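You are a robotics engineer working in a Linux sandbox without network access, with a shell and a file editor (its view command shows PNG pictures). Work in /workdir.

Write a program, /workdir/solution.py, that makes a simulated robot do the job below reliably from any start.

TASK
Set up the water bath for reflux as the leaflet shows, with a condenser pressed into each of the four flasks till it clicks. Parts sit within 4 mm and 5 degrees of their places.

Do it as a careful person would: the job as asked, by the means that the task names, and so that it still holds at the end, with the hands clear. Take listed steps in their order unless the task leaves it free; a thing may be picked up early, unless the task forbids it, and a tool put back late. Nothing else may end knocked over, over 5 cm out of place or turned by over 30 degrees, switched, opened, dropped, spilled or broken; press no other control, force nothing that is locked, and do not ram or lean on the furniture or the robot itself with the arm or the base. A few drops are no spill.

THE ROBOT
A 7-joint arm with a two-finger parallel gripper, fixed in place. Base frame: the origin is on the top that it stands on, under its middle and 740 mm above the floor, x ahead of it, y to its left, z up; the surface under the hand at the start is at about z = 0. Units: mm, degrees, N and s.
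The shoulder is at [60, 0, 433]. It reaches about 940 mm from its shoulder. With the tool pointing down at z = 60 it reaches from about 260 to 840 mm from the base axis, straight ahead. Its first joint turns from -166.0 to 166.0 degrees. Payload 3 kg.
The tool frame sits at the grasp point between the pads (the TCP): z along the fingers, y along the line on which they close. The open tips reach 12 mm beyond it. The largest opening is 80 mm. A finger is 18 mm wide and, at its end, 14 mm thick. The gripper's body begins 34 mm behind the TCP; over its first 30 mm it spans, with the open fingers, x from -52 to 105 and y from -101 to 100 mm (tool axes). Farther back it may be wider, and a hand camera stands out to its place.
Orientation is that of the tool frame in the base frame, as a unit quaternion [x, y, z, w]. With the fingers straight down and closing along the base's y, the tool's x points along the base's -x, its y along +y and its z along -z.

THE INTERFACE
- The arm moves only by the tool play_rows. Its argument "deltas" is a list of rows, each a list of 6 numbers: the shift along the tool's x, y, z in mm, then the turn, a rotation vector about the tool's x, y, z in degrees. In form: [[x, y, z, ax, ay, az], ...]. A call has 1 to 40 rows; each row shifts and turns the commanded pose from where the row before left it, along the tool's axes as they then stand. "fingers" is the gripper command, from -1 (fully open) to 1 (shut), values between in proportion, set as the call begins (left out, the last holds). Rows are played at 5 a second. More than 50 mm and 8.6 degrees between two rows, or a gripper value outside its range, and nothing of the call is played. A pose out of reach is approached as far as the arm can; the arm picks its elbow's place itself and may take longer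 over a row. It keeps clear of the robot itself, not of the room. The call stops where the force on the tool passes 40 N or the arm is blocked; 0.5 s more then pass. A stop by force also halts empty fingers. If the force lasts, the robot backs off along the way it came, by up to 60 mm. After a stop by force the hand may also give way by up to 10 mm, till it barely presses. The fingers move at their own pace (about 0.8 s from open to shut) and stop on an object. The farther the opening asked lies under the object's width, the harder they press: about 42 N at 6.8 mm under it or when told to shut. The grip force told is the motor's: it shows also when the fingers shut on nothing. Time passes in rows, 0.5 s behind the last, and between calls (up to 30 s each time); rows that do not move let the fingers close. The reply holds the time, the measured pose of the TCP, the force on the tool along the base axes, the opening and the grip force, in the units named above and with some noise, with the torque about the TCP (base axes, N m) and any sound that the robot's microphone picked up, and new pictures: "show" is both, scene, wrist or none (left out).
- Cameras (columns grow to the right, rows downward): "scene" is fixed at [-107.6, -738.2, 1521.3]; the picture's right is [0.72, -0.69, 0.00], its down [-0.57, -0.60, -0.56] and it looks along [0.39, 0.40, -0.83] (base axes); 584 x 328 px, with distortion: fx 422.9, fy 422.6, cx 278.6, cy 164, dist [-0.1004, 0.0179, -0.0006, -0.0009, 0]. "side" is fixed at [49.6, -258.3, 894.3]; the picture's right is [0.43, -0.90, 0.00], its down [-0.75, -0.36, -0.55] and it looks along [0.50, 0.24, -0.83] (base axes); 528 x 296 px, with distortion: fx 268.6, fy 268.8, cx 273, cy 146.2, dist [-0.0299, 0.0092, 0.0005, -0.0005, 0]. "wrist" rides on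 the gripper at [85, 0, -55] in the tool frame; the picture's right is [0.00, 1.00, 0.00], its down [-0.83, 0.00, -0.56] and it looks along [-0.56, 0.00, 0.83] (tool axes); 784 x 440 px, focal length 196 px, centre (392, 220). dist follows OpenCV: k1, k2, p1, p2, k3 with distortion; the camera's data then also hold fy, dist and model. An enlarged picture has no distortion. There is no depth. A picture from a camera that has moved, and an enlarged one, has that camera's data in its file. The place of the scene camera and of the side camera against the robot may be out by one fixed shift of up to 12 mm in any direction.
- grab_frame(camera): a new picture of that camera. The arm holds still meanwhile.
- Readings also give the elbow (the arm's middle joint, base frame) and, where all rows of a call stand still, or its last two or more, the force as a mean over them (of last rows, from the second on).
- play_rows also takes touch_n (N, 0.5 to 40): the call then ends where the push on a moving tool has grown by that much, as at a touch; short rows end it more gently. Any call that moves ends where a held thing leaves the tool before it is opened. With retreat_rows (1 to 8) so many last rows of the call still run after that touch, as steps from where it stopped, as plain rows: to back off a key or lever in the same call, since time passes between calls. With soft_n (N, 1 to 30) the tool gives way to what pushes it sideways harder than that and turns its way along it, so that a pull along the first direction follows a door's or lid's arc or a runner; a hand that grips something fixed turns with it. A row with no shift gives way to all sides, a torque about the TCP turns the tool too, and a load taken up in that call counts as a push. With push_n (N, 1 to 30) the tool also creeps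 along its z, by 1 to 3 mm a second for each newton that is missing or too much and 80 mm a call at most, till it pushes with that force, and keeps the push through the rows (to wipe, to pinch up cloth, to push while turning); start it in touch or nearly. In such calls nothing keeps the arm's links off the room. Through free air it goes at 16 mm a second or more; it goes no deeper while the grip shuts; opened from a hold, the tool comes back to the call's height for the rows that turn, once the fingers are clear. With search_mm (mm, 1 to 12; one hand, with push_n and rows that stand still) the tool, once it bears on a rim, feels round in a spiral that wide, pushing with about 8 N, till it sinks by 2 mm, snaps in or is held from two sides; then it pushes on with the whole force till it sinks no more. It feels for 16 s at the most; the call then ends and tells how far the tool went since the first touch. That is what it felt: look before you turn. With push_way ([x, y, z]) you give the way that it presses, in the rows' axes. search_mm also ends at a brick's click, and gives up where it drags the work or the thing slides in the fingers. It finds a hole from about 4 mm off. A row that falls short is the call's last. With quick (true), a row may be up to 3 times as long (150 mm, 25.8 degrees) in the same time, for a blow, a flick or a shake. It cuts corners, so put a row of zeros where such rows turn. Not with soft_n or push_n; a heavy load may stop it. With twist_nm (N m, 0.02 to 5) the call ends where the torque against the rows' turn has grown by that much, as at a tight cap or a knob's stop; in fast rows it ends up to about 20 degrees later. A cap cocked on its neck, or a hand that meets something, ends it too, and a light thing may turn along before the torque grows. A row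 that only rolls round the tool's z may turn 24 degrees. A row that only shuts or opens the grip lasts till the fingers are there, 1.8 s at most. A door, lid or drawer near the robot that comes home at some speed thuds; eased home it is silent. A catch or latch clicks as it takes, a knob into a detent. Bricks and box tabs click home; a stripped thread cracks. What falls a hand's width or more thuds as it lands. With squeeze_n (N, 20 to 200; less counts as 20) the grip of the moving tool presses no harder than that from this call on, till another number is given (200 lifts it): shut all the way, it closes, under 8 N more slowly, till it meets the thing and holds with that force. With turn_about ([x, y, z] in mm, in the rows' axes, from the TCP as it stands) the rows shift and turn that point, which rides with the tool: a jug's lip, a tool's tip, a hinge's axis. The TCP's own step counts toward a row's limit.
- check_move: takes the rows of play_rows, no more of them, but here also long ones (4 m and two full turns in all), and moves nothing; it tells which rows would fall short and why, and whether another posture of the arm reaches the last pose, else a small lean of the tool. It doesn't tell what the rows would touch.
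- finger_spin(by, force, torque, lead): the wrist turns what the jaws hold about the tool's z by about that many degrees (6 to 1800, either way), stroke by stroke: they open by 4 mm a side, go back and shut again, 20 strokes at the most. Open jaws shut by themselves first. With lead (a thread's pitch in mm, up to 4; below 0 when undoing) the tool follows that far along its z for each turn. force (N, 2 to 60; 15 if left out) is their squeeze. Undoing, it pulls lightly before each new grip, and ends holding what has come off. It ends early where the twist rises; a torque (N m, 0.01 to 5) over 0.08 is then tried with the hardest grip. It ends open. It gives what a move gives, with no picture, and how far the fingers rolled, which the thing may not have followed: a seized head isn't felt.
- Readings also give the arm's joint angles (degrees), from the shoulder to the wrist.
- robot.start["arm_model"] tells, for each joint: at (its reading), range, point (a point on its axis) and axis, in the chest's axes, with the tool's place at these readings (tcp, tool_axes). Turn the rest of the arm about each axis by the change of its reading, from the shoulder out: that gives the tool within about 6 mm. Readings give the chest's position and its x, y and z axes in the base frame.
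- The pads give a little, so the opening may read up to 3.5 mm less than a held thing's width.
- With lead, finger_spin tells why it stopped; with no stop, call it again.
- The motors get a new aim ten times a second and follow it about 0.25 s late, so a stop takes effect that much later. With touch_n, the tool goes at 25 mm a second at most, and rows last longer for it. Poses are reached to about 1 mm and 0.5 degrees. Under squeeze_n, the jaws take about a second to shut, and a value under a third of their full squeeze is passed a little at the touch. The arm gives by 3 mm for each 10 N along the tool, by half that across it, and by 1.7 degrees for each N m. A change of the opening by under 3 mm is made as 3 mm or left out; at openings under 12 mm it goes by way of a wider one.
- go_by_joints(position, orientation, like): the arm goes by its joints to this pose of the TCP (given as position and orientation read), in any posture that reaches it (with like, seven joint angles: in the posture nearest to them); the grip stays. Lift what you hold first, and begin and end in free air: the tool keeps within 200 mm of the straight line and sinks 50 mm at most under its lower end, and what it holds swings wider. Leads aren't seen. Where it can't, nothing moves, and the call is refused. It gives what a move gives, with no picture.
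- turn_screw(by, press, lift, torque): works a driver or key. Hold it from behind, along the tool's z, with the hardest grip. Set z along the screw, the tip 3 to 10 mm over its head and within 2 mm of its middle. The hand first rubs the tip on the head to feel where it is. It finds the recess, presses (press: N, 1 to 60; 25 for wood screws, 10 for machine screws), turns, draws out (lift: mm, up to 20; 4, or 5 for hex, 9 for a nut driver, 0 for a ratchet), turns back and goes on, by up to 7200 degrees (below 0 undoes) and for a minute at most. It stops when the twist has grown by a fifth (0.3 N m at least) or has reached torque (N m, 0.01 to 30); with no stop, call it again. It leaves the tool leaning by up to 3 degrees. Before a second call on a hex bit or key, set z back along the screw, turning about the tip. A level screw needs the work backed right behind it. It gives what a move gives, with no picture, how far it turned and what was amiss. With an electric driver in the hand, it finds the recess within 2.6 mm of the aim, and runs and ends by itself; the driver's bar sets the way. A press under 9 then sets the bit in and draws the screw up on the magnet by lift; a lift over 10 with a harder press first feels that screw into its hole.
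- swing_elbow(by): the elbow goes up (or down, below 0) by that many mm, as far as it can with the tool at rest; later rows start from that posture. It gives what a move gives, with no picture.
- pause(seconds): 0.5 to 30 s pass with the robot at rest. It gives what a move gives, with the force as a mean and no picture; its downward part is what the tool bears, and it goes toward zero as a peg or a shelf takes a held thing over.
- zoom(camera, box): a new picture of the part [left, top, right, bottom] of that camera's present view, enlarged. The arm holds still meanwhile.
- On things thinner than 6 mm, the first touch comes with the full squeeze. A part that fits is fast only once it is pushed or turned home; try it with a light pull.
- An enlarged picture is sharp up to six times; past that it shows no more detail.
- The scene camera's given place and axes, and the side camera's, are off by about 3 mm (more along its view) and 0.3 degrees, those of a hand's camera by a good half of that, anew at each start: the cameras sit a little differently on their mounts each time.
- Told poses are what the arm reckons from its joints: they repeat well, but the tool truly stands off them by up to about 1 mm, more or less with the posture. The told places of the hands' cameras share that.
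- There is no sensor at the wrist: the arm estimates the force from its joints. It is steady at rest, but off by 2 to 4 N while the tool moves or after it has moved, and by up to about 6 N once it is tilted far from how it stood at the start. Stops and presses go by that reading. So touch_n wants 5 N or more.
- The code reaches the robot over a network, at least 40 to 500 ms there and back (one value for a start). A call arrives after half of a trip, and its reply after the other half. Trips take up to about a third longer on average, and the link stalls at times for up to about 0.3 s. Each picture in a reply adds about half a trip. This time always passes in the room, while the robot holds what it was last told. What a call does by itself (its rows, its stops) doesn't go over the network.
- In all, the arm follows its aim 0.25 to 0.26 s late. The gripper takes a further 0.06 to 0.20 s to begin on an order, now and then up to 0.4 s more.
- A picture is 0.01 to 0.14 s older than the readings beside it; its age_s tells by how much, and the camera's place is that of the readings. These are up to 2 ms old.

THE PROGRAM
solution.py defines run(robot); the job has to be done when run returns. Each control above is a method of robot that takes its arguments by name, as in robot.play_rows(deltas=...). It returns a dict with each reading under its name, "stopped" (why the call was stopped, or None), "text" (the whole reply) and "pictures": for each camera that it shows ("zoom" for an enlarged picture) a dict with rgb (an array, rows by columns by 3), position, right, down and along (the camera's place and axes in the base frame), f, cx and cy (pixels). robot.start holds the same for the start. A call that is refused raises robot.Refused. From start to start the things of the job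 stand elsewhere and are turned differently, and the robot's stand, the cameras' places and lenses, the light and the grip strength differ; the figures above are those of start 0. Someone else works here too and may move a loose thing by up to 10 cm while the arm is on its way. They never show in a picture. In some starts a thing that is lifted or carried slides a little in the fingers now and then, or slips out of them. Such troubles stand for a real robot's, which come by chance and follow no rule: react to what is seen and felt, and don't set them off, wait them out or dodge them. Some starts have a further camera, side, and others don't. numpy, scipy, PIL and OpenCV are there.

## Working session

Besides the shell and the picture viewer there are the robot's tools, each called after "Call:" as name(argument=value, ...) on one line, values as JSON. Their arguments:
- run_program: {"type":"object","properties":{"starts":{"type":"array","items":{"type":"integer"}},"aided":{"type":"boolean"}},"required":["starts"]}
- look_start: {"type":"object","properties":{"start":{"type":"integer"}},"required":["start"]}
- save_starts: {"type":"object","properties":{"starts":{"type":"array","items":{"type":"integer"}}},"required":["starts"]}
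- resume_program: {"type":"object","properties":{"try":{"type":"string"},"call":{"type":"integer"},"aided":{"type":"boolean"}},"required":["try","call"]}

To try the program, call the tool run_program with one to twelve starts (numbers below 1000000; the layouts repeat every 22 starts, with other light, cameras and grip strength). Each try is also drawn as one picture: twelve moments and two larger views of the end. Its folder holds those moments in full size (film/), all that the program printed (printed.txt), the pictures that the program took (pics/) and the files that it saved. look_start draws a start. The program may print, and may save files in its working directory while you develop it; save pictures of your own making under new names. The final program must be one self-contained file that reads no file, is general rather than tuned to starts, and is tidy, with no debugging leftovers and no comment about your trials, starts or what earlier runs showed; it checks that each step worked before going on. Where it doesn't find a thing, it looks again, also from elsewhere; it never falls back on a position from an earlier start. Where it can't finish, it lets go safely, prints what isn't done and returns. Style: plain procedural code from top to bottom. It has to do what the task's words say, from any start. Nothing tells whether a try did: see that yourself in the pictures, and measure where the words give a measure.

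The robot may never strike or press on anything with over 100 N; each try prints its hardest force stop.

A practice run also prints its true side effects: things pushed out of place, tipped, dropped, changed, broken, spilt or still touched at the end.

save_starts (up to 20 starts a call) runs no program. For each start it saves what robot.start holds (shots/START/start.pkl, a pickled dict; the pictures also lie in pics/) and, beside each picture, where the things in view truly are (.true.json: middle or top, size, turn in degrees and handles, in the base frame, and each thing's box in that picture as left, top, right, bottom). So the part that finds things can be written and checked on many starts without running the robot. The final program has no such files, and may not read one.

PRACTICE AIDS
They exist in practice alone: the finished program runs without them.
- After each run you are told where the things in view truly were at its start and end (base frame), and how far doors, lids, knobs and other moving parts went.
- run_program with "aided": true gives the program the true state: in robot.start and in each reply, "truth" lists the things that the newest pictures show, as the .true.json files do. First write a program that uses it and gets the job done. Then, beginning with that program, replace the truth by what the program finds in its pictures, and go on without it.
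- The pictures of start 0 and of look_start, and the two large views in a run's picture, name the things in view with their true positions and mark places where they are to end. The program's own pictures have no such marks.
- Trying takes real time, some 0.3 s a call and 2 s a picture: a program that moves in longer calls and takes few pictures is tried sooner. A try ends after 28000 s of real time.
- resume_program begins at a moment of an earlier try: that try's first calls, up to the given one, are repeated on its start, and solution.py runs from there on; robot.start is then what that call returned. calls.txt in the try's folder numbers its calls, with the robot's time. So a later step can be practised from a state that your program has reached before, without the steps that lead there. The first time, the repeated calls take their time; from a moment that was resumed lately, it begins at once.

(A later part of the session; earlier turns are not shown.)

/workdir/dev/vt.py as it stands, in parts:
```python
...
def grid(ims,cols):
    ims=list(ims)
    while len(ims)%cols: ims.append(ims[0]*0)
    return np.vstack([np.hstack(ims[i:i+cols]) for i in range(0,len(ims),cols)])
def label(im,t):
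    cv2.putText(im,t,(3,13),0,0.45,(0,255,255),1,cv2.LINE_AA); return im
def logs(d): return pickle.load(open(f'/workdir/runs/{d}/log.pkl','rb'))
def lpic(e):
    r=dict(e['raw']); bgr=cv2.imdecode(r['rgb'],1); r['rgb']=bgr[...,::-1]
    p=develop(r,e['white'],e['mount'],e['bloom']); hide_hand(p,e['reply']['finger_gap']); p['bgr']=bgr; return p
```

```bash
cd /workdir/runs; for s in 22; do echo "=== $s"; grep -v -e stock -e plan 014_start$s/log.txt | cut -c1-210; done
```

```text
=== 22
 22   31s bath [511.2, 80.1, 0.0] 0.08 agree=0.91 blue=0.1 mount=[0.22, -1.47, -4.38] bloom=0.52
 41   68s hover rack true[268, 175, 36] tilt0 err[1.2, 1.8, 0.0] yawerr -0.2 lean 0.0 moved[-0.3, 1.7, 0.0] score=0.47 shown=0.99
 44   73s grip rack true[268, 175, 36] tilt0 err[1.2, 1.8, 0.0] yawerr -0.2 lean 0.0 gap 15.5 F[1.0, 1.0, -1.0] lag[-0.0, 0.5, 0.4]
 47   79s hand rack true[509, 78, 162] tilt0 err[1.8, 1.0, -1.7] yawerr 0.3 lean 0.2 moved[0.3, -0.0, -1.8] score=0.62 shown=0.81
 49   80s entry rack true[510, 79, 152] tilt0 err[0.9, 0.9, -0.3] yawerr 0.2 lean 0.3 togoal[-0.3, 0.0, 89.7] gap 15.5 F[1.0, 1.0, -3.0] lag[0.2, -0.3, 0.2]
 52   87s down rack true[511, 80, 62] tilt0 err[0.8, 0.6, -0.1] yawerr 1.2 lean 0.2 togoal[0.6, 0.6, -0.1] gap 15.5 F[-1.0, 0.0, -4.0] lag[0.0, 0.0, 0.0] text=TOUCH
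 55   90s after rack true[511, 80, 62] tilt0 err[2.1, 0.7, 0.0] yawerr 0.3 lean 0.0 moved[1.3, 0.0, 0.0] togoal[1.9, 0.6, 0.0] score=0.4 shown=1.0
 63  100s hover flask true[705, 7, 55] tilt0 err[-0.1, -0.7, 0.0] lean 0.0 moved[-0.5, -0.5, 0.0] score=0.6 shown=1.0
 66  105s grip flask true[705, 7, 55] tilt0 err[-0.1, -0.8, -0.1] lean 0.0 gap 28.7 F[0.0, 0.0, 0.0] lag[-0.3, -0.4, -0.5]
 69  109s hand flask true[556, 125, 181] tilt0 err[0.4, -0.0, -1.6] lean 1.0 moved[0.8, 0.7, -0.8] score=0.67 shown=0.66
 71  112s entry flask true[555, 125, 107] tilt0 err[-0.3, -0.4, -0.2] lean 0.1 togoal[-0.5, 0.4, 21.8] gap 28.7 F[0.0, 0.0, -1.0] lag[-0.2, 0.2, -0.3]
 74  115s down flask true[556, 125, 85] tilt0 err[-0.4, -1.1, -0.2] lean 0.1 togoal[0.4, -0.3, -0.2] gap 28.7 F[-1.0, 0.0, 0.0] lag[0.0, 0.0, 0.0] text=TOUCH
 77  118s after flask true[556, 125, 85] tilt0 err[-3.2, -5.1, 0.0] lean 0.0 moved[-2.7, -3.9, 0.0] togoal[-2.3, -4.2, 0.0] score=0.58 shown=1.0
 85  130s hover flask true[794, 8, 55] tilt0 err[0.6, -0.5, 0.0] lean 0.0 moved[-0.3, -0.9, 0.0] score=0.59 shown=1.0
 88  135s grip flask true[794, 8, 55] tilt0 err[0.6, -0.5, 0.1] lean 0.0 gap 28.7 F[1.0, -0.0, 1.0] lag[-0.2, -0.2, -0.6]
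 91  140s hand flask true[555, 37, 180] tilt0 err[0.4, -0.2, -1.1] lean 1.1 moved[0.6, 0.6, -0.9] score=0.61 shown=0.64
 93  142s entry flask true[556, 37, 107] tilt0 err[0.1, -1.1, 0.2] lean 0.3 togoal[0.6, -0.4, 22.2] gap 28.7 F[-2.0, -0.0, 0.0] lag[0.5, 0.1, -0.4]
 96  146s down flask true[555, 36, 85] tilt0 err[0.1, -0.1, -0.1] lean 0.2 togoal[-0.1, -0.1, -0.1] gap 28.7 F[1.0, 0.0, 1.0] lag[0.0, 0.0, 0.0] text=TOUCH
 99  148s after flask true[555, 36, 85] tilt0 err[0.5, -0.6, 0.0] lean 0.0 moved[0.3, -0.7, 0.0] togoal[0.3, -0.8, 0.0] score=0.64 shown=1.0
107  161s hover flask true[904, -84, 55] tilt0 err[-0.0, -0.3, 0.0] lean 0.0 moved[-0.5, 0.2, 0.0] score=0.75 shown=1.0
110  166s grip flask true[904, -84, 55] tilt0 err[-0.0, -0.2, -0.1] lean 0.1 gap 28.1 F[-0.0, -0.0, 1.0] lag[-0.9, -0.3, -0.2]
113  172s hand flask true[468, 124, 179] tilt0 err[-0.1, -0.0, -1.3] lean 0.2 moved[-0.1, -0.5, -0.9] score=0.76 shown=0.76
115  174s entry flask true[466, 123, 108] tilt0 err[0.6, 0.6, -1.0] lean 0.1 togoal[-0.6, -0.5, 22.0] gap 28.1 F[-0.0, 1.0, -1.0] lag[-0.1, -0.4, -0.9]
118  178s down flask true[467, 124, 85] tilt0 err[0.5, 0.7, -0.5] lean 0.3 togoal[0.4, 0.9, -0.5] gap 28.1 F[-0.0, 2.0, -0.0] lag[0.0, 0.0, 0.0] text=TOUCH
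121  181s after flask true[467, 124, 85] tilt0 err[-1.3, -2.5, 0.0] lean 0.0 moved[-1.8, -3.4, 0.0] togoal[-1.4, -2.5, 0.0] score=0.5 shown=1.0
129  195s hover flask true[920, 5, 55] tilt0 err[0.7, -0.3, 0.0] lean 0.0 moved[-0.3, -0.2, 0.0] score=0.79 shown=1.0
132  200s grip flask true[920, 5, 55] tilt0 err[0.5, -0.1, 0.3] lean 0.2 gap 27.9 F[0.0, 0.0, 2.0] lag[-0.3, 0.0, -0.3]
135  207s hand flask true[467, 36, 180] tilt0 err[0.3, -0.2, -2.9] lean 0.5 moved[0.4, 0.2, -2.6] score=0.7 shown=0.6
137  209s entry flask true[467, 36, 107] tilt0 err[-0.1, 0.3, -0.3] lean 0.4 togoal[-0.3, -0.0, 21.7] gap 27.9 F[1.0, 0.0, -0.0] lag[-0.6, -0.1, -0.8]
140  213s down flask true[467, 36, 85] tilt0 err[1.1, -0.3, -0.3] lean 0.1 togoal[0.9, -0.3, -0.3] gap 27.9 F[0.0, -0.0, 0.0] lag[0.0, 0.0, 0.0] text=TOUCH
143  215s after flask true[467, 36, 85] tilt0 err[0.4, -2.0, 0.0] lean 0.0 moved[-0.8, -1.7, 0.0] togoal[0.1, -2.0, 0.0] score=0.73 shown=0.78
151  234s hover cover true[273, -43, 18] tilt0 err[0.8, 0.6, -0.0] yawerr -0.1 lean 0.0 moved[-1.1, 0.4, 0.0] score=0.82 shown=0.87
154  240s grip cover true[273, -43, 18] tilt0 err[0.8, 0.6, -0.0] yawerr -0.1 lean 0.0 gap 19.6 F[-0.0, 1.0, -1.0] lag[0.0, -0.1, -0.0]
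157  246s hand cover true[510, 80, 176] tilt0 err[1.1, 0.3, -0.6] yawerr -0.1 lean 0.1 moved[-0.1, 0.2, -1.1] score=0.95 shown=0.76
159  248s entry cover true[511, 80, 135] tilt0 err[0.7, 0.3, 0.3] yawerr 0.2 lean 0.2 togoal[0.4, 0.2, 18.3] gap 19.6 F[1.0, 1.0, -5.0] lag[0.3, 0.3, -1.0]
162  251s down cover true[510, 80, 117] tilt0 err[1.2, -0.2, 0.3] yawerr 0.1 lean 0.2 togoal[-0.1, -0.3, 0.3] gap 19.6 F[0.0, 1.0, -4.0] lag[0.0, 0.0, 0.0] text=TOUCH
165  254s after cover true[511, 80, 117] tilt0 err[-0.1, -0.1, -0.0] yawerr -0.1 lean 0.0 moved[-0.2, 0.1, 0.0] togoal[-0.3, -0.2, 0.0] score=0.88 shown=0.86
173  265s hover ring true[552, -105, 12] tilt0 err[0.8, -0.1, -0.5] lean 0.0 moved[-0.3, -0.3, 0.0] score=0.81 shown=1.0
176  271s grip ring true[552, -105, 12] tilt0 err[0.8, -0.1, -0.6] lean 0.0 gap 42.3 F[1.0, 0.0, 1.0] lag[-0.5, 0.1, -0.3]
179  275s hand ring true[554, 124, 168] tilt0 err[1.3, -0.7, -0.5] lean 0.9 moved[0.8, -0.6, -3.4] score=0.73 shown=0.85
181  277s entry ring true[555, 123, 163] tilt0 err[0.5, 0.3, 2.3] lean 0.1 togoal[0.4, -0.8, 50.3] gap 42.0 F[1.0, -0.0, -0.0] lag[-0.4, -0.5, 0.4]
184  282s down ring true[555, 124, 115] tilt0 err[0.6, 0.5, 2.1] lean 0.1 togoal[0.5, 0.4, 2.1] gap 42.0 F[1.0, -1.0, -0.0] lag[0.0, 0.0, 0.0] text=TOUCH
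187  285s after ring true[555, 124, 115] tilt0 err[1.4, -0.1, -0.0] lean 0.0 moved[0.8, -0.6, 0.0] togoal[1.3, -0.2, 0.0] score=0.77 shown=0.76
195  296s hover ring true[671, -116, 12] tilt0 err[1.2, -0.3, -0.5] lean 0.0 moved[-0.6, 0.3, 0.0] score=1.0 shown=1.0
198  301s grip ring true[671, -116, 12] tilt0 err[1.3, -0.3, -0.5] lean 0.0 gap 42.0 F[-0.0, -0.0, 1.0] lag[-0.3, -0.0, -0.6]
201  305s hand ring true[555, 36, 166] tilt0 err[1.2, -0.8, 3.4] lean 0.6 moved[1.1, -0.5, -1.8] score=0.46 shown=0.84
203  306s entry ring true[554, 37, 159] tilt0 err[0.5, -1.0, 6.1] lean 0.2 togoal[-0.7, -0.1, 50.1] gap 41.7 F[1.0, 1.0, -0.0] lag[-0.9, -0.4, -0.1]
206  311s down ring true[555, 36, 115] tilt0 err[1.1, -0.1, 5.2] lean 0.2 togoal[0.9, -0.2, 5.2] gap 41.7 F[-0.0, 1.0, 1.0] lag[0.0, 0.0, 0.0] text=TOUCH
208  313s hand ring true[555, 37, 165] tilt0 err[1.3, -1.3, 4.0] lean 0.2 moved[0.9, -0.3, -2.1] score=0.44 shown=0.85
210  314s entry ring true[555, 37, 160] tilt0 err[0.6, -0.9, 5.5] lean 0.2 togoal[0.4, 0.0, 50.5] gap 41.7 F[1.0, -0.0, -0.0] lag[-0.4, 0.1, 0.2]
213  319s down ring true[555, 37, 115] tilt0 err[1.0, -0.5, 5.2] lean 0.2 togoal[0.8, 0.4, 5.2] gap 41.7 F[0.0, 0.0, 1.0] lag[0.0, 0.0, 0.0] text=TOUCH
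215  321s hand ring true[555, 37, 166] tilt1 err[1.5, -1.0, 3.8] lean 0.5 moved[1.4, -0.7, -1.7] score=0.41 shown=0.85
217  322s entry ring true[555, 37, 159] tilt1 err[0.6, -1.1, 6.0] lean 0.5 togoal[0.3, -0.3, 50.0] gap 41.7 F[0.0, 1.0, -0.0] lag[-0.5, -0.1, 0.1]
220  326s down ring true[555, 37, 115] tilt0 err[0.3, -0.3, 5.4] lean 0.3 togoal[0.1, 0.5, 5.4] gap 41.7 F[0.0, 1.0, -0.0] lag[0.0, 0.0, 0.0] text=TOUCH
221  328s TROUBLE text=it does not go into its place
231  341s hover ring true[554, 37, 115] tilt0 err[5.6, -1.3, 5.4] lean 0.3 moved[2.1, 2.2, -0.0] score=0.45 shown=0.78
234  346s grip ring true[554, 37, 115] tilt0 err[5.6, -1.4, 5.3] lean 0.2 gap 43.2 F[-0.0, 1.0, 1.0] lag[-0.2, -0.4, -0.3]
237  349s hand ring true[550, 38, 166] tilt0 err[2.2, -0.3, 0.0] lean 1.8 moved[-2.0, 1.6, -6.3] score=0.69 shown=0.82
239  350s entry ring true[551, 39, 159] tilt0 err[5.0, -2.6, 6.1] lean 0.2 togoal[0.7, 0.2, 50.1] gap 43.2 F[1.0, 0.0, 1.0] lag[-0.2, 0.1, 0.4]
242  355s down ring true[552, 38, 115] tilt0 err[4.1, -2.3, 5.3] lean 0.1 togoal[0.9, -0.5, 5.3] gap 43.2 F[2.0, -3.0, 1.0] lag[0.0, 0.0, 0.0] text=TOUCH
244  357s hand ring true[551, 38, 166] tilt2 err[1.8, -0.2, -0.8] lean 3.0 moved[-2.1, 1.6, -6.3] score=0.69 shown=0.82
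246  358s entry ring true[551, 38, 160] tilt2 err[4.4, -2.1, 5.2] lean 0.6 togoal[0.1, -0.4, 50.2] gap 43.2 F[-0.0, 1.0, -0.0] lag[-1.1, 0.2, -0.3]
249  363s down ring true[552, 38, 115] tilt0 err[4.0, -2.3, 5.1] lean 0.4 togoal[0.7, -0.5, 5.1] gap 43.2 F[1.0, 1.0, 2.0] lag[0.0, 0.0, 0.0] text=TOUCH
251  364s hand ring true[551, 39, 166] tilt1 err[1.9, -0.8, -0.4] lean 2.4 moved[-2.0, 1.6, -6.1] score=0.72 shown=0.82
253  366s entry ring true[552, 38, 160] tilt1 err[4.5, -2.2, 5.7] lean 0.4 togoal[1.2, -0.4, 50.7] gap 43.2 F[0.0, 1.0, 0.0] lag[0.1, 0.4, 0.4]
256  370s down ring true[552, 38, 115] tilt0 err[4.2, -2.0, 5.1] lean 0.5 togoal[1.0, -0.2, 5.1] gap 43.2 F[3.0, -0.0, 0.0] lag[0.0, 0.0, 0.0] text=TOUCH
257  372s TROUBLE text=it does not go into its place
267  383s hover ring true[556, 35, 118] tilt7 err[0.6, 0.3, 2.1] lean 0.5 moved[-0.4, 0.7, -0.0] score=0.63 shown=0.8
270  389s grip ring true[556, 35, 118] tilt7 err[0.4, 0.1, 2.0] lean 0.5 gap 43.2 F[-0.0, 0.0, 0.0] lag[-0.3, -0.6, -0.1]
273  391s hand ring true[555, 36, 170] tilt7 err[-0.2, 0.0, -2.0] lean 6.1 moved[0.3, 0.5, -4.1] score=0.67 shown=0.82
275  393s entry ring true[556, 36, 163] tilt7 err[-0.0, 0.2, 2.0] lean 0.3 togoal[0.7, 0.1, 50.0] gap 43.2 F[-1.0, 0.0, -0.0] lag[-0.4, -0.4, 0.3]
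278  397s down ring true[555, 37, 118] tilt6 err[0.5, -0.5, 2.5] lean 0.3 togoal[0.2, 0.3, 5.5] gap 43.2 F[-1.0, 0.0, 1.0] lag[0.0, 0.0, 0.0] text=TOUCH
280  399s hand ring true[555, 36, 170] tilt6 err[0.3, 0.9, -2.2] lean 4.9 moved[0.2, 0.5, -3.7] score=0.68 shown=0.82
282  400s entry ring true[556, 36, 164] tilt6 err[-0.2, 0.5, 1.9] lean 0.3 togoal[0.5, 0.3, 50.9] gap 43.2 F[1.0, -1.0, 1.0] lag[0.1, 0.2, 0.6]
285  405s down ring true[555, 36, 118] tilt5 err[0.2, -0.0, 2.1] lean 0.3 togoal[-0.1, -0.2, 5.1] gap 43.2 F[0.0, 1.0, -1.0] lag[0.0, 0.0, 0.0] text=TOUCH
287  407s hand ring true[554, 36, 169] tilt5 err[0.6, 0.6, -1.5] lean 4.6 moved[0.3, 0.4, -3.8] score=0.67 shown=0.82
289  408s entry ring true[556, 36, 163] tilt5 err[0.0, -0.1, 2.3] lean 0.3 togoal[0.7, -0.3, 50.3] gap 43.2 F[1.0, 0.0, 0.0] lag[-0.2, -0.1, -0.2]
292  413s down ring true[555, 36, 118] tilt5 err[0.4, 0.4, 2.2] lean 0.3 togoal[0.1, 0.2, 5.2] gap 43.2 F[1.0, 0.0, 0.0] lag[0.0, 0.0, 0.0] text=TOUCH
293  415s TROUBLE text=it does not go into its place
303  427s hover ring true[552, 37, 115] tilt0 err[2.6, -0.7, 5.2] lean 0.3 moved[-1.5, 1.7, -0.0] score=0.45 shown=0.8
306  433s grip ring true[552, 37, 115] tilt0 err[2.6, -0.7, 5.2] lean 0.3 gap 42.5 F[1.0, 0.0, 0.0] lag[0.9, -0.7, 0.1]
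309  435s hand ring true[554, 37, 165] tilt0 err[1.8, -0.8, 4.1] lean 0.3 moved[-0.0, 0.6, -1.3] score=0.46 shown=0.82
311  436s entry ring true[553, 38, 159] tilt0 err[2.2, -1.7, 6.2] lean 0.3 togoal[-0.0, 0.1, 50.2] gap 42.5 F[0.0, 1.0, 0.0] lag[0.8, -0.6, -0.1]
314  442s down ring true[553, 39, 115] tilt0 err[2.0, -2.3, 5.3] lean 0.5 togoal[-0.4, 0.6, 5.3] gap 42.3 F[0.0, 1.0, 1.0] lag[0.0, 0.0, 0.0] text=TOUCH
316  443s hand ring true[553, 38, 165] tilt0 err[1.5, -0.8, 3.8] lean 0.5 moved[-0.0, 0.5, -1.7] score=0.47 shown=0.82
318  445s entry ring true[554, 38, 160] tilt0 err[1.5, -1.5, 5.4] lean 0.3 togoal[0.3, 0.3, 50.4] gap 42.3 F[-0.0, 1.0, -1.0] lag[-0.3, 0.2, 0.2]
321  449s down ring true[553, 38, 115] tilt0 err[1.9, -1.5, 5.1] lean 0.3 togoal[-0.3, 0.3, 5.1] gap 42.3 F[-1.0, 0.0, 0.0] lag[0.0, 0.0, 0.0] text=TOUCH
323  451s hand ring true[553, 38, 165] tilt0 err[2.1, -1.3, 4.2] lean 0.3 moved[-0.1, 0.5, -1.5] score=0.5 shown=0.82
325  452s entry ring true[553, 38, 159] tilt1 err[2.2, -1.6, 5.9] lean 0.6 togoal[-0.2, 0.2, 49.9] gap 42.3 F[1.0, 0.0, 0.0] lag[0.1, -0.0, -0.2]
328  457s down ring true[554, 38, 115] tilt0 err[1.7, -1.8, 5.2] lean 0.3 togoal[0.5, -0.0, 5.2] gap 42.3 F[-0.0, 0.0, 1.0] lag[0.0, 0.0, 0.0] text=TOUCH
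329  459s TROUBLE text=it does not go into its place
```

```bash
cd /workdir/runs; for s in 23; do echo "=== $s"; grep -v -e plan 014_start$s/log.txt | cut -c1-190; done; echo; grep -v -e stock -e plan -e after 014_start40/log.txt | cut -c1-190
```

```text
=== 23
 22   34s bath [305.3, 417.5, 0.0] 44.95 agree=0.95 blue=0.07 mount=[-1.5, -1.11, 4.93] bloom=0.51
 25   43s stock ho0 ra1 co1 fl0 ri0
 28   49s stock ho1 ra1 co1 fl4 ri2
 31   54s stock ho1 ra1 co1 fl4 ri4
 34   59s stock ho1 ra1 co1 fl4 ri4
 38   66s hover rack true[56, 318, 36] tilt0 err[-0.0, 0.9, -0.0] yawerr -0.1 lean 0.0 moved[-0.8, 0.5, -0.0] score=0.38 shown=0.99
 41   71s grip rack true[56, 318, 36] tilt0 err[-0.4, 1.1, 0.0] yawerr 0.4 lean 0.0 gap 15.5 F[-1.0, 2.0, 0.0] lag[0.1, 0.1, 0.7]
 44   76s hand rack true[305, 417, 162] tilt0 err[-0.1, 1.1, 1.6] yawerr 1.3 lean 1.2 moved[-0.3, 0.8, 1.4] score=0.47 shown=0.86
 46   78s entry rack true[305, 417, 152] tilt0 err[0.2, 0.3, 0.5] yawerr 4.1 lean 0.3 togoal[-0.3, -0.0, 90.5] gap 15.2 F[0.0, -0.0, -4.0] lag[0.1, 0.1, 1.0]
 48   80s down rack true[306, 417, 142] tilt0 err[-0.5, 0.4, 0.1] yawerr 4.7 lean 0.4 togoal[-0.1, -0.1, 80.1] gap 15.2 F[1.0, 0.0, -3.0] lag[0.0, 0.0, 0.0] text=TOUCH
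 50   82s hand rack true[305, 417, 161] tilt0 err[-1.0, 0.8, 1.0] yawerr 1.0 lean 1.4 moved[-1.0, 0.8, 0.8] score=0.45 shown=0.86
 52   83s entry rack true[306, 418, 153] tilt0 err[-0.0, -0.6, -0.8] yawerr 4.2 lean 0.5 togoal[0.5, 0.1, 90.2] gap 15.2 F[1.0, 1.0, -4.0] lag[0.2, -0.5, -0.3]
 54   86s down rack true[306, 418, 142] tilt0 err[-0.5, -0.0, -0.3] yawerr 4.7 lean 0.4 togoal[0.0, 0.6, 79.7] gap 15.2 F[2.0, 1.0, -3.0] lag[0.0, 0.0, 0.0] text=TOUCH
 56   87s hand rack true[305, 417, 162] tilt0 err[0.3, 1.4, 1.0] yawerr 1.3 lean 1.5 moved[-0.2, 0.9, 1.3] score=0.41 shown=0.86
 58   89s entry rack true[305, 417, 152] tilt0 err[0.3, 0.6, 0.3] yawerr 4.7 lean 0.0 togoal[0.0, 0.1, 90.3] gap 15.2 F[1.0, 0.0, -3.0] lag[-0.2, -0.2, 0.3]
 60   91s down rack true[305, 418, 142] tilt0 err[0.2, -0.2, -0.4] yawerr 4.2 lean 0.1 togoal[-0.2, 0.3, 79.6] gap 15.2 F[1.0, 1.0, -3.0] lag[0.0, 0.0, 0.0] text=TOUCH
 61   92s TROUBLE text=it does not go into its place
 67  100s stock ho1 ra1 co1 fl4 ri4
 71  107s hover rack true[305, 418, 142] tilt0 err[0.6, 0.5, -0.4] yawerr -0.7 lean 0.1 moved[0.3, 0.6, -0.0] score=0.43 shown=1.0
 74  113s grip rack true[305, 418, 142] tilt0 err[0.4, 0.3, -0.3] yawerr -1.3 lean 0.2 gap 15.8 F[-1.0, -1.0, -0.0] lag[-0.5, -0.1, 0.1]
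 77  116s hand rack true[305, 417, 162] tilt0 err[2.6, 0.9, -0.9] yawerr -0.8 lean 1.3 moved[2.4, -0.1, -0.9] score=0.52 shown=0.79
 79  117s entry rack true[306, 416, 152] tilt0 err[-0.2, 1.1, -0.3] yawerr -1.3 lean 0.2 togoal[0.4, -0.5, 89.7] gap 15.8 F[1.0, 1.0, -4.0] lag[0.3, -0.0, -0.2]
 81  119s down rack true[306, 416, 141] tilt1 err[0.0, 1.6, -0.6] yawerr -2.3 lean 0.5 togoal[1.0, 0.2, 78.4] gap 15.5 F[1.0, 1.0, -2.0] lag[0.0, 0.0, 0.0] text=TOUCH
 83  121s hand rack true[305, 416, 162] tilt0 err[0.2, -0.1, -0.1] yawerr -0.3 lean 0.7 moved[0.4, -1.3, 0.7] score=0.46 shown=0.8
 85  122s entry rack true[305, 417, 153] tilt1 err[0.3, 0.9, -0.5] yawerr -2.1 lean 1.0 togoal[-0.7, 0.2, 90.5] gap 15.5 F[1.0, 0.0, -4.0] lag[-1.0, -0.0, -0.2]
 87  125s down rack true[307, 417, 142] tilt0 err[-0.5, 0.7, -0.6] yawerr -2.3 lean 0.4 togoal[0.9, 0.2, 79.4] gap 15.5 F[2.0, 1.0, -1.0] lag[0.0, 0.0, 0.0] text=TOUCH
 89  126s hand rack true[307, 417, 162] tilt0 err[1.7, 0.8, -0.9] yawerr -0.7 lean 1.4 moved[2.4, 0.1, -0.5] score=0.54 shown=0.79
 91  128s entry rack true[306, 416, 153] tilt0 err[0.2, 1.5, -0.9] yawerr -2.3 lean 0.6 togoal[0.5, 0.0, 90.1] gap 15.5 F[1.0, 0.0, -3.0] lag[0.4, -0.1, -0.2]
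 93  130s down rack true[306, 417, 142] tilt0 err[-0.0, 1.2, -0.6] yawerr -2.8 lean 0.3 togoal[0.5, 0.8, 79.4] gap 15.5 F[0.0, 1.0, -3.0] lag[0.0, 0.0, 0.0] text=TOUCH
 94  132s TROUBLE text=it does not go into its place
100  139s stock ho1 ra1 co1 fl4 ri4
104  146s hover rack true[306, 417, 142] tilt0 err[0.5, -1.3, -0.6] yawerr 0.3 lean 0.3 moved[-0.0, -1.0, -0.0] score=0.42 shown=0.99
107  151s grip rack true[306, 417, 142] tilt0 err[0.5, -1.2, -0.6] yawerr 0.3 lean 0.3 gap 15.8 F[2.0, 2.0, -0.0] lag[-0.2, 0.5, 0.0]
110  154s hand rack true[305, 418, 163] tilt0 err[1.4, -0.5, -2.1] yawerr -0.1 lean 0.1 moved[0.6, -0.2, -1.1] score=0.46 shown=0.79
112  156s entry rack true[305, 417, 153] tilt0 err[0.6, 0.5, -0.8] yawerr 0.7 lean 0.6 togoal[0.2, 0.3, 90.2] gap 15.8 F[1.0, 0.0, -4.0] lag[0.3, -0.1, -0.2]
115  163s down rack true[305, 417, 62] tilt0 err[0.6, -0.1, -0.5] yawerr 0.7 lean 0.3 togoal[0.3, -0.4, -0.5] gap 15.8 F[1.0, 1.0, -3.0] lag[0.0, 0.0, 0.0] text=TOUCH
118  166s after rack true[305, 417, 62] tilt0 err[0.7, -1.2, 0.0] yawerr 0.5 lean 0.0 moved[0.1, -1.3, 0.0] togoal[0.4, -1.7, 0.0] score=0.53 shown=0.99
122  172s stock ho1 ra0 co1 fl4 ri4
126  178s hover flask true[456, 473, 55] tilt0 err[0.1, -1.8, 0.0] lean 0.0 moved[0.2, -1.2, 0.0] score=0.79 shown=0.69
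129  184s grip flask true[456, 473, 55] tilt0 err[0.1, -1.8, 0.0] lean 0.0 gap 28.5 F[1.0, -0.0, 1.0] lag[-0.3, 0.0, -0.3]
132  188s hand flask true[305, 481, 180] tilt0 err[0.4, -1.1, -0.2] lean 0.6 moved[0.4, -0.3, -0.7] score=0.48 shown=0.64
134  191s entry flask true[305, 480, 107] tilt0 err[0.3, -0.4, -0.2] lean 0.2 togoal[-0.1, -0.3, 21.8] gap 28.5 F[1.0, 0.0, -2.0] lag[-0.3, 0.5, 0.4]
137  194s down flask true[305, 480, 85] tilt0 err[0.7, -0.8, 0.0] lean 0.2 togoal[0.3, -0.7, 0.0] gap 28.5 F[-0.0, 1.0, -0.0] lag[0.0, 0.0, 0.0] text=TOUCH
140  198s after flask true[305, 480, 85] tilt0 err[2.3, -1.6, 0.0] lean 0.0 moved[1.6, -0.7, 0.0] togoal[1.9, -1.4, 0.0] score=0.62 shown=1.0
144  204s stock ho1 ra0 co1 fl3 ri4
148  209s hover flask true[515, 586, 55] tilt0 err[1.4, -1.2, 0.0] lean 0.0 moved[0.1, -1.3, 0.0] score=0.69 shown=1.0
151  215s grip flask true[515, 586, 55] tilt0 err[1.4, -1.2, 0.0] lean 0.0 gap 28.0 F[-1.0, 1.0, 0.0] lag[0.1, -0.3, 0.5]
154  220s hand flask true[367, 419, 179] tilt0 err[1.4, -0.3, -1.2] lean 1.2 moved[0.6, 1.0, -1.3] score=0.73 shown=0.66
156  222s entry flask true[367, 419, 108] tilt0 err[0.5, -1.5, -0.5] lean 0.4 togoal[-0.2, 0.4, 22.5] gap 28.0 F[0.0, 1.0, -2.0] lag[0.0, -0.2, 0.6]
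159  226s down flask true[368, 419, 85] tilt0 err[-0.0, -2.1, -0.1] lean 0.4 togoal[0.5, -0.9, -0.1] gap 27.8 F[-0.0, 1.0, -2.0] lag[0.0, 0.0, 0.0] text=TOUCH
162  230s after flask true[368, 418, 85] tilt0 err[1.5, -1.2, 0.0] lean 0.0 moved[1.4, 0.3, 0.0] togoal[1.9, -0.7, 0.0] score=0.63 shown=1.0
166  236s stock ho1 ra0 co1 fl2 ri4
170  242s hover flask true[709, 672, 55] tilt0 err[-85.7, -5.9, 0.0] lean 0.0 moved[8.0, 5.3, 0.0] score=0.08 shown=0.82
170  242s TROUBLE text=it is not where it was
176  250s stock ho1 ra0 co1 fl2 ri4
180  260s hover flask true[724, 564, 55] tilt0 err[2.1, 0.6, 0.0] lean 0.0 moved[1.6, 1.0, 0.0] score=0.91 shown=1.0
183  266s grip flask true[724, 564, 55] tilt0 err[2.3, 0.5, 0.2] lean 0.1 gap 28.0 F[1.0, 2.0, 0.0] lag[0.4, -0.5, 0.3]
186  273s hand flask true[241, 417, 180] tilt0 err[1.1, -0.1, -0.8] lean 0.9 moved[-0.8, 0.3, -0.4] score=0.62 shown=0.46
188  275s entry flask true[242, 418, 108] tilt0 err[1.8, -0.1, -1.0] lean 0.1 togoal[0.8, 0.3, 22.0] gap 28.0 F[1.0, -0.0, -1.0] lag[0.6, -0.7, -0.3]
191  279s down flask true[241, 419, 85] tilt0 err[2.0, -0.8, -0.2] lean 0.2 togoal[0.1, 0.5, -0.2] gap 28.0 F[2.0, 1.0, 0.0] lag[0.0, 0.0, 0.0] text=TOUCH
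194  282s after flask true[241, 419, 85] tilt0 err[3.1, -0.0, 0.0] lean 0.0 moved[0.9, 0.8, 0.0] togoal[1.0, 1.4, 0.0] score=0.7 shown=1.0
198  290s stock ho1 ra0 co1 fl1 ri4
198  290s TROUBLE text=it is out of reach
203  297s stock ho1 ra0 co1 fl1 ri4
203  297s TROUBLE text=it is out of reach
208  305s stock ho1 ra0 co1 fl1 ri4
208  305s TROUBLE text=it is out of reach
213  312s stock ho1 ra0 co1 fl1 ri4
213  312s TROUBLE text=it is out of reach

 22   31s bath [305.0, 417.3, 0.0] 45.13 agree=0.88 blue=0.11 mount=[-0.77, -3.2, 5.87] bloom=0.44
 38   60s hover rack true[70, 306, 36] tilt0 err[0.5, -1.5, 0.0] yawerr 0.1 lean 0.0 moved[0.0, -0.4, -0.0] score=0.43 shown=0.99
 41   65s grip rack true[70, 306, 36] tilt0 err[0.5, -1.4, 0.0] yawerr 0.1 lean 0.0 gap 15.4 F[-1.0, 0.0, 1.0] lag[0.3, 0.6, 0.0]
 44   70s hand rack true[305, 417, 161] tilt0 err[-0.0, 1.9, 1.2] yawerr 0.1 lean 0.7 moved[0.2, 2.2, 1.6] score=0.63 shown=0.84
 46   71s entry rack true[305, 418, 153] tilt0 err[-0.2, -0.3, -0.2] yawerr 0.1 lean 0.1 togoal[-0.1, 0.4, 90.8] gap 15.4 F[1.0, -1.0, -0.0] lag[-0.2, -0.0, 0.2]
 49   78s down rack true[306, 417, 62] tilt0 err[-0.6, 0.2, -0.1] yawerr 0.1 lean 0.1 togoal[0.4, -0.2, -0.1] gap 15.4 F[-1.0, -0.0, -2.0] lag[0.0, 0.0, 0.0] text=TOUCH
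 60   94s hover flask true[453, 494, 55] tilt0 err[-0.0, -2.2, 0.0] lean 0.0 moved[-1.2, -2.2, 0.0] score=0.87 shown=0.8
 63   99s grip flask true[453, 494, 55] tilt0 err[-0.1, -2.3, -0.3] lean 0.0 gap 28.7 F[0.0, -1.0, 2.0] lag[0.4, -0.3, -0.6]
 66  104s hand flask true[304, 480, 180] tilt1 err[0.9, 0.1, -2.1] lean 1.3 moved[-0.1, 1.1, -1.6] score=0.64 shown=0.6
 68  106s entry flask true[305, 482, 107] tilt1 err[0.0, -1.6, -0.3] lean 0.2 togoal[0.1, 0.9, 21.7] gap 28.7 F[-1.0, -0.0, 1.0] lag[0.2, 0.5, -0.8]
 71  109s down flask true[305, 481, 85] tilt0 err[0.7, -1.2, -0.3] lean 0.2 togoal[1.0, 0.5, -0.3] gap 28.7 F[-2.0, -2.0, 2.0] lag[0.0, 0.0, 0.0] text=TOUCH
 82  124s hover flask true[550, 557, 55] tilt0 err[1.2, -2.5, 0.0] lean 0.0 moved[-3.7, -2.0, 0.0] score=0.56 shown=1.0
 85  129s grip flask true[550, 557, 55] tilt0 err[1.1, -2.6, 0.0] lean 0.1 gap 28.3 F[2.0, -1.0, 1.0] lag[-0.2, 0.2, 0.2]
 88  134s hand flask true[367, 419, 179] tilt0 err[-0.3, -0.6, -1.9] lean 1.7 moved[0.0, 1.8, -2.0] score=0.78 shown=0.58
 90  136s entry flask true[368, 420, 108] tilt0 err[-0.5, -2.0, -0.6] lean 0.4 togoal[-0.1, 0.5, 22.4] gap 28.3 F[0.0, 1.0, 1.0] lag[-0.3, 0.0, 0.0]
 93  139s down flask true[368, 420, 85] tilt0 err[-0.0, -2.8, -0.2] lean 0.4 togoal[0.4, -0.3, -0.2] gap 28.3 F[-0.0, -0.0, 2.0] lag[0.0, 0.0, 0.0] text=TOUCH
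104  155s hover flask true[628, 648, 55] tilt0 err[0.5, -1.9, 0.0] lean 0.0 moved[0.3, -1.9, 0.0] score=0.35 shown=1.0
107  160s grip flask true[628, 648, 55] tilt0 err[0.5, -1.8, 0.1] lean 0.0 gap 27.7 F[-0.0, -1.0, 1.0] lag[0.1, -0.2, 0.4]
110  166s hand flask true[242, 416, 179] tilt0 err[1.5, -1.6, 0.4] lean 0.3 moved[0.7, -1.2, -0.8] score=0.63 shown=0.7
112  168s entry flask true[242, 417, 106] tilt0 err[0.9, -0.3, 1.2] lean 0.1 togoal[0.3, -0.4, 22.2] gap 27.7 F[1.0, -1.0, 1.0] lag[-0.2, -1.2, 0.7]
115  172s down flask true[242, 418, 85] tilt0 err[1.1, -0.4, 0.7] lean 0.2 togoal[0.5, 0.6, 0.7] gap 27.7 F[-1.0, -0.0, 3.0] lag[0.0, 0.0, 0.0] text=TOUCH
126  190s hover flask true[709, 599, 55] tilt0 err[0.6, -0.5, 0.0] lean 0.0 moved[0.6, -0.9, 0.0] score=0.37 shown=1.0
129  195s grip flask true[709, 599, 55] tilt0 err[0.6, -0.5, -0.1] lean 0.0 gap 27.7 F[0.0, -1.0, 1.0] lag[0.4, -0.3, -0.1]
132  202s hand flask true[305, 354, 178] tilt1 err[0.4, -1.7, 3.7] lean 0.6 moved[0.3, -1.5, 2.4] score=0.29 shown=0.72
134  204s entry flask true[305, 356, 106] tilt1 err[0.8, 0.1, 0.6] lean 0.3 togoal[0.5, 1.3, 21.6] gap 27.7 F[2.0, -3.0, 0.0] lag[0.5, 0.1, -0.8]
137  207s down flask true[305, 355, 85] tilt0 err[0.5, 0.4, 1.2] lean 0.1 togoal[0.4, 0.2, 1.2] gap 27.7 F[0.0, -3.0, 2.0] lag[0.0, 0.0, 0.0] text=TOUCH
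148  227s hover cover true[242, 153, 18] tilt0 err[0.8, 1.4, -0.0] yawerr -0.2 lean 0.0 moved[-0.5, 2.7, 0.0] score=0.61 shown=0.9
151  232s grip cover true[242, 153, 18] tilt0 err[0.7, 1.4, -0.0] yawerr -0.2 lean 0.0 gap 19.8 F[-2.0, -0.0, 2.0] lag[0.2, -0.2, 0.1]
154  237s hand cover true[304, 415, 177] tilt0 err[-0.8, 1.0, -1.8] yawerr -0.1 lean 0.6 moved[-1.5, -0.8, -1.8] score=0.86 shown=0.71
156  239s entry cover true[304, 416, 135] tilt0 err[1.4, 1.9, 0.3] yawerr 0.4 lean 0.4 togoal[0.6, 0.6, 18.3] gap 19.8 F[-2.0, -3.0, -2.0] lag[0.3, 0.2, -0.3]
159  242s down cover true[303, 416, 121] tilt2 err[2.0, 1.4, -0.8] yawerr -0.1 lean 0.2 togoal[0.0, 0.1, 3.2] gap 19.8 F[-1.0, -0.0, -1.0] lag[0.0, 0.0, 0.0] text=TOUCH
170  258s hover ring true[473, 332, 12] tilt0 err[2.2, -0.4, -0.5] lean 0.0 moved[1.3, -0.2, 0.0] score=1.0 shown=1.0
173  263s grip ring true[473, 332, 12] tilt0 err[2.3, -0.3, -0.5] lean 0.2 gap 43.1 F[1.0, -2.0, 1.0] lag[0.6, 0.4, -0.2]
176  268s hand ring true[304, 480, 171] tilt0 err[1.8, 0.7, -2.5] lean 0.6 moved[0.2, 0.9, -2.3] score=0.73 shown=0.82
178  269s entry ring true[303, 480, 165] tilt0 err[1.6, -0.3, 0.2] lean 0.2 togoal[-0.2, 0.2, 50.2] gap 43.1 F[-1.0, -2.0, 2.0] lag[0.1, 0.7, -0.2]
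181  274s down ring true[304, 480, 118] tilt1 err[0.6, -0.8, -0.4] lean 0.5 togoal[-0.3, -0.3, 2.6] gap 43.1 F[-2.0, -1.0, 2.0] lag[0.0, 0.0, 0.0] text=TOUCH
192  288s hover ring true[407, 252, 12] tilt0 err[1.5, -0.0, -0.5] lean 0.0 moved[1.5, 0.6, 0.0] score=0.98 shown=1.0
195  293s grip ring true[407, 252, 12] tilt0 err[1.5, -0.0, -0.4] lean 0.0 gap 42.9 F[-2.0, -2.0, 2.0] lag[0.6, -0.7, -0.3]
198  298s hand ring true[365, 418, 171] tilt0 err[1.9, -0.2, 0.1] lean 4.6 moved[-0.3, 0.3, 0.4] score=0.49 shown=0.8
200  299s entry ring true[365, 417, 165] tilt0 err[2.0, 0.3, 0.4] lean 0.3 togoal[-0.2, -0.1, 50.4] gap 42.9 F[0.0, -2.0, -0.0] lag[0.4, -0.0, -0.3]
202  302s down ring true[366, 417, 142] tilt6 err[1.4, 0.3, -0.2] lean 0.4 togoal[0.1, -0.1, 26.8] gap 42.9 F[1.0, -1.0, 1.0] lag[0.0, 0.0, 0.0] text=TOUCH
204  303s hand ring true[366, 417, 172] tilt6 err[0.7, 0.5, 1.3] lean 1.4 moved[-0.7, 0.2, 0.9] score=0.52 shown=0.8
206  304s entry ring true[366, 417, 165] tilt6 err[1.3, 0.2, -0.0] lean 0.3 togoal[0.2, -0.2, 50.0] gap 42.9 F[1.0, -0.0, 2.0] lag[0.1, -0.3, 1.0]
209  309s down ring true[366, 417, 118] tilt1 err[1.2, 0.4, -0.3] lean 0.2 togoal[0.1, -0.1, 2.7] gap 42.8 F[1.0, -0.0, 2.0] lag[0.0, 0.0, 0.0] text=TOUCH
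220  323s hover ring true[546, 420, 12] tilt0 err[0.9, 2.0, -0.5] lean 0.0 moved[1.3, 1.5, 0.0] score=0.99 shown=1.0
223  329s grip ring true[546, 420, 12] tilt0 err[0.8, 2.0, -0.6] lean 0.0 gap 43.1 F[0.0, -0.0, 0.0] lag[-0.0, -0.7, -0.1]
226  334s hand ring true[242, 415, 172] tilt0 err[1.4, 1.9, -2.0] lean 0.4 moved[-0.2, 0.4, -1.9] score=0.74 shown=0.82
228  335s entry ring true[242, 416, 164] tilt0 err[0.7, 1.4, 0.3] lean 0.2 togoal[-0.1, 0.3, 49.3] gap 43.1 F[-1.0, -0.0, 2.0] lag[0.4, -0.9, 0.1]
231  340s down ring true[242, 416, 120] tilt2 err[0.7, 2.0, -0.4] lean 0.2 togoal[-0.1, 0.9, 4.6] gap 43.1 F[1.0, -1.0, 3.0] lag[0.0, 0.0, 0.0] text=TOUCH
242  355s hover ring true[643, 506, 12] tilt0 err[0.8, -1.0, -0.5] lean 0.0 moved[1.1, -2.3, 0.0] score=1.0 shown=1.0
245  361s grip ring true[643, 506, 12] tilt0 err[0.9, -1.0, -0.5] lean 0.0 gap 42.4 F[0.0, -2.0, 1.0] lag[0.3, -0.0, 0.0]
248  367s hand ring true[305, 355, 170] tilt0 err[1.2, -0.1, -1.8] lean 0.4 moved[0.9, 0.1, -2.4] score=0.69 shown=0.8
250  368s entry ring true[305, 357, 166] tilt0 err[0.0, -0.7, -0.3] lean 0.2 togoal[-0.0, 1.2, 50.7] gap 42.4 F[0.0, -0.0, 2.0] lag[0.1, 0.9, 0.1]
253  372s down ring true[305, 355, 121] tilt1 err[-0.4, -0.4, -0.4] lean 0.1 togoal[-0.5, -0.4, 5.6] gap 42.2 F[-1.0, -2.0, 3.0] lag[0.0, 0.0, 0.0] text=TOUCH
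255  374s hand ring true[305, 354, 171] tilt1 err[0.4, 0.1, -2.3] lean 1.3 moved[0.8, 0.2, -2.0] score=0.65 shown=0.8
257  375s entry ring true[306, 356, 166] tilt1 err[-0.6, -0.5, -0.2] lean 0.2 togoal[0.3, 0.4, 50.8] gap 42.2 F[-0.0, -2.0, 1.0] lag[0.4, -0.2, 0.3]
260  381s down ring true[305, 356, 115] tilt0 err[0.1, -0.2, -0.4] lean 0.2 togoal[-0.0, 0.7, -0.4] gap 42.2 F[-0.0, -0.0, 2.0] lag[0.0, 0.0, 0.0] text=TOUCH
271  394s hover thermometer true[539, 716, 101] tilt0 err[1.2, -0.2, -0.5] lean 0.0 moved[-2.2, 1.6, 0.0] score=0.93 shown=0.96
274  400s grip thermometer true[539, 716, 101] tilt0 err[1.2, -0.1, -0.4] lean 0.0 gap 6.7 F[-0.0, -2.0, 2.0] lag[-0.1, 0.5, -0.2]
277  407s hand thermometer true[250, 470, 217] tilt0 err[1.2, 0.6, -2.1] lean 0.1 moved[0.9, -0.0, -1.9] score=0.92 shown=0.91
279  408s entry thermometer true[252, 471, 211] tilt0 err[-0.3, 0.0, 0.0] lean 0.4 togoal[0.8, 0.6, 64.5] gap 6.5 F[-0.0, -2.0, 1.0] lag[-0.0, 0.4, 0.2]
282  414s down thermometer true[250, 470, 148] tilt0 err[1.0, 0.4, -0.3] lean 0.2 togoal[0.2, -0.6, 1.2] gap 6.5 F[-1.0, -0.0, 0.0] lag[0.0, 0.0, 0.0] text=TOUCH
293  428s hover condenser true[372, 598, 124] tilt0 err[4.0, -5.8, 0.0] lean 0.0 moved[0.0, 0.0, 0.0] score=0.0 shown=0.0
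293  428s TROUBLE text=it is not where it was
303  439s hover condenser true[372, 598, 124] tilt0 err[4.0, -5.8, 0.0] lean 0.0 moved[0.0, 0.0, 0.0] score=0.0 shown=0.0
303  439s TROUBLE text=it is not where it was
313  451s hover condenser true[372, 598, 124] tilt0 err[4.0, -5.8, 0.0] lean 0.0 moved[0.0, 0.0, 0.0] score=0.0 shown=0.0
313  451s TROUBLE text=it is not where it was
323  462s hover condenser true[372, 598, 124] tilt0 err[4.0, -5.8, 0.0] lean 0.0 moved[0.0, 0.0, 0.0] score=0.0 shown=0.0
323  462s TROUBLE text=it is not where it was
```

```bash
cd /workdir; cat > dev/full.py <<'EOF'
exec(open('/workdir/dev/vt.py').read())
# full.py cols run:n run:n ...   whole logged pictures
ims=[]; cache={}
for a in sys.argv[2:]:
    r,n=a.split(':')
    if r not in cache: cache[r]={e['n']:e for e in logs(r) if e['raw']}
    e=cache[r][int(n)]
    ims.append(label(lpic(e)['bgr'],a+' '+e['label']))
cv2.imwrite('/workdir/v/z.png',grid(ims,int(sys.argv[1])))
EOF
rm -f v/z.png; python3 dev/full.py 2 014_start22:41 014_start22:47 014_start22:49 014_start22:52 014_start22:55 014_start33:46; python3 -c "
exec(open('/workdir/dev/vt.py').read())
L=logs('014_start32')
for e in L:
    if e['label'] in('entry','down','grip'): print(e['n'],e['label'],e['reply']['moment'],e['reply']['contact_force'])
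print([t for t in L[-1]['truth']][:3]); print(L[8]['reply']['text'])
"
```

```text
57 grip [-0.04, -0.03, 0.0] [1.0, 0.8, 1.5]
62 entry [0.04, -0.04, 0.09] [0.4, -0.1, -2.5]
64 down [-0.23, -0.12, 0.09] [-0.8, 0.2, -2.5]
68 entry [-0.24, -0.01, -0.03] [-0.2, 1.8, -2.3]
70 down [-0.17, 0.02, 0.03] [1.8, 0.5, -2.8]
74 entry [-0.12, -0.04, 0.07] [0.3, 0.9, -2.3]
76 down [-0.35, -0.13, -0.01] [-1.3, -1.2, -1.1]
[{'name': 'flask rack', 'centre': [509.0, 79.0, 62.0], 'size': [192.0, 176.0, 72.0], 'yaw': 0.0, 'tilt': 0, 'foot_top_z': [26.0, 98.0]}, {'name': 'bath cover', 'centre': [281.0, -20.0, 18.0], 'size': [214.0, 198.0, 36.0], 'yaw': 1.0, 'tilt': 0, 'foot_top_z': [0.0, 36.0]}, {'name': 'reflux flask', 'centre': [691.0, 8.0, 55.0], 'size': [64.0, 64.0, 110.0], 'yaw': 167.0, 'tilt': 0, 'foot_top_z': [0.0, 110.0]}]
time: 85.6
position: [297.6, 192.0, 125.0]
orientation: [0.428, 0.904, 0.0, 0.001]
contact_force: [-0.4, 0.6, 0.0]
moment: [-0.03, -0.03, 0.02]
finger_gap: 44.0
gripper_force: 0.1
joint angles: [39.2, 13.9, -0.9, 169.3, -2.6, -3.3, 91.7]
elbow: [181.9, 97.9, 720.0]
joints allow a turn about the tool's z of: [80.0, -360.0]
chest position: [0.0, -0.1, 432.9]
chest axes: [[1.0, 0.0, 0.0], [0.0, 1.0, 0.0], [0.0, 0.0, 1.0]]
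```

View /workdir/v/z.png

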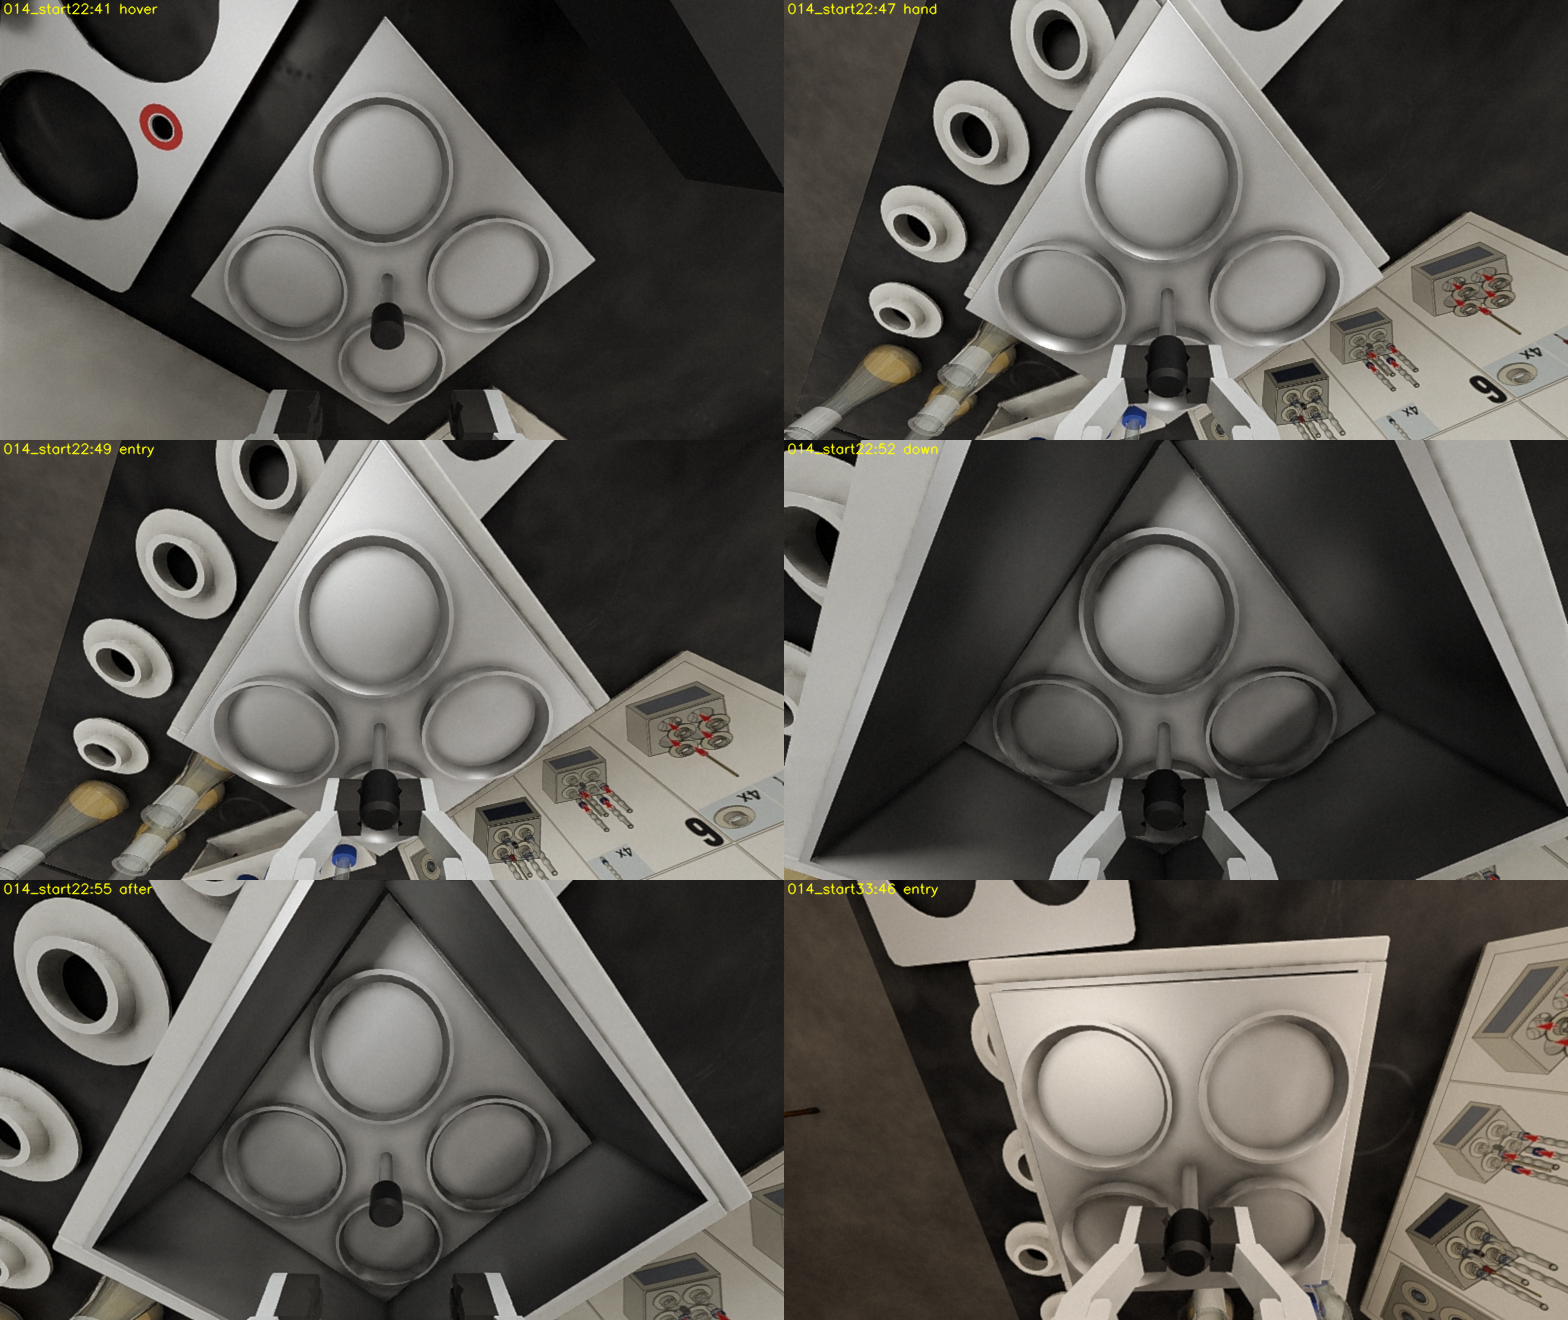

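```bash
cd /workdir; rm -f v/z.png; python3 dev/full.py 2 014_start22:63 014_start22:69 014_start22:71 014_start22:74 014_start22:77 014_start22:107 014_start22:113 014_start22:143; cp v/z.png v/z1.png;  python3 dev/full.py 2 014_start22:151 014_start22:157 014_start22:159 014_start22:165 014_start22:173 014_start22:179 014_start22:181 014_start22:187; cp v/z.png v/z2.png
```

```text
(no output)
```

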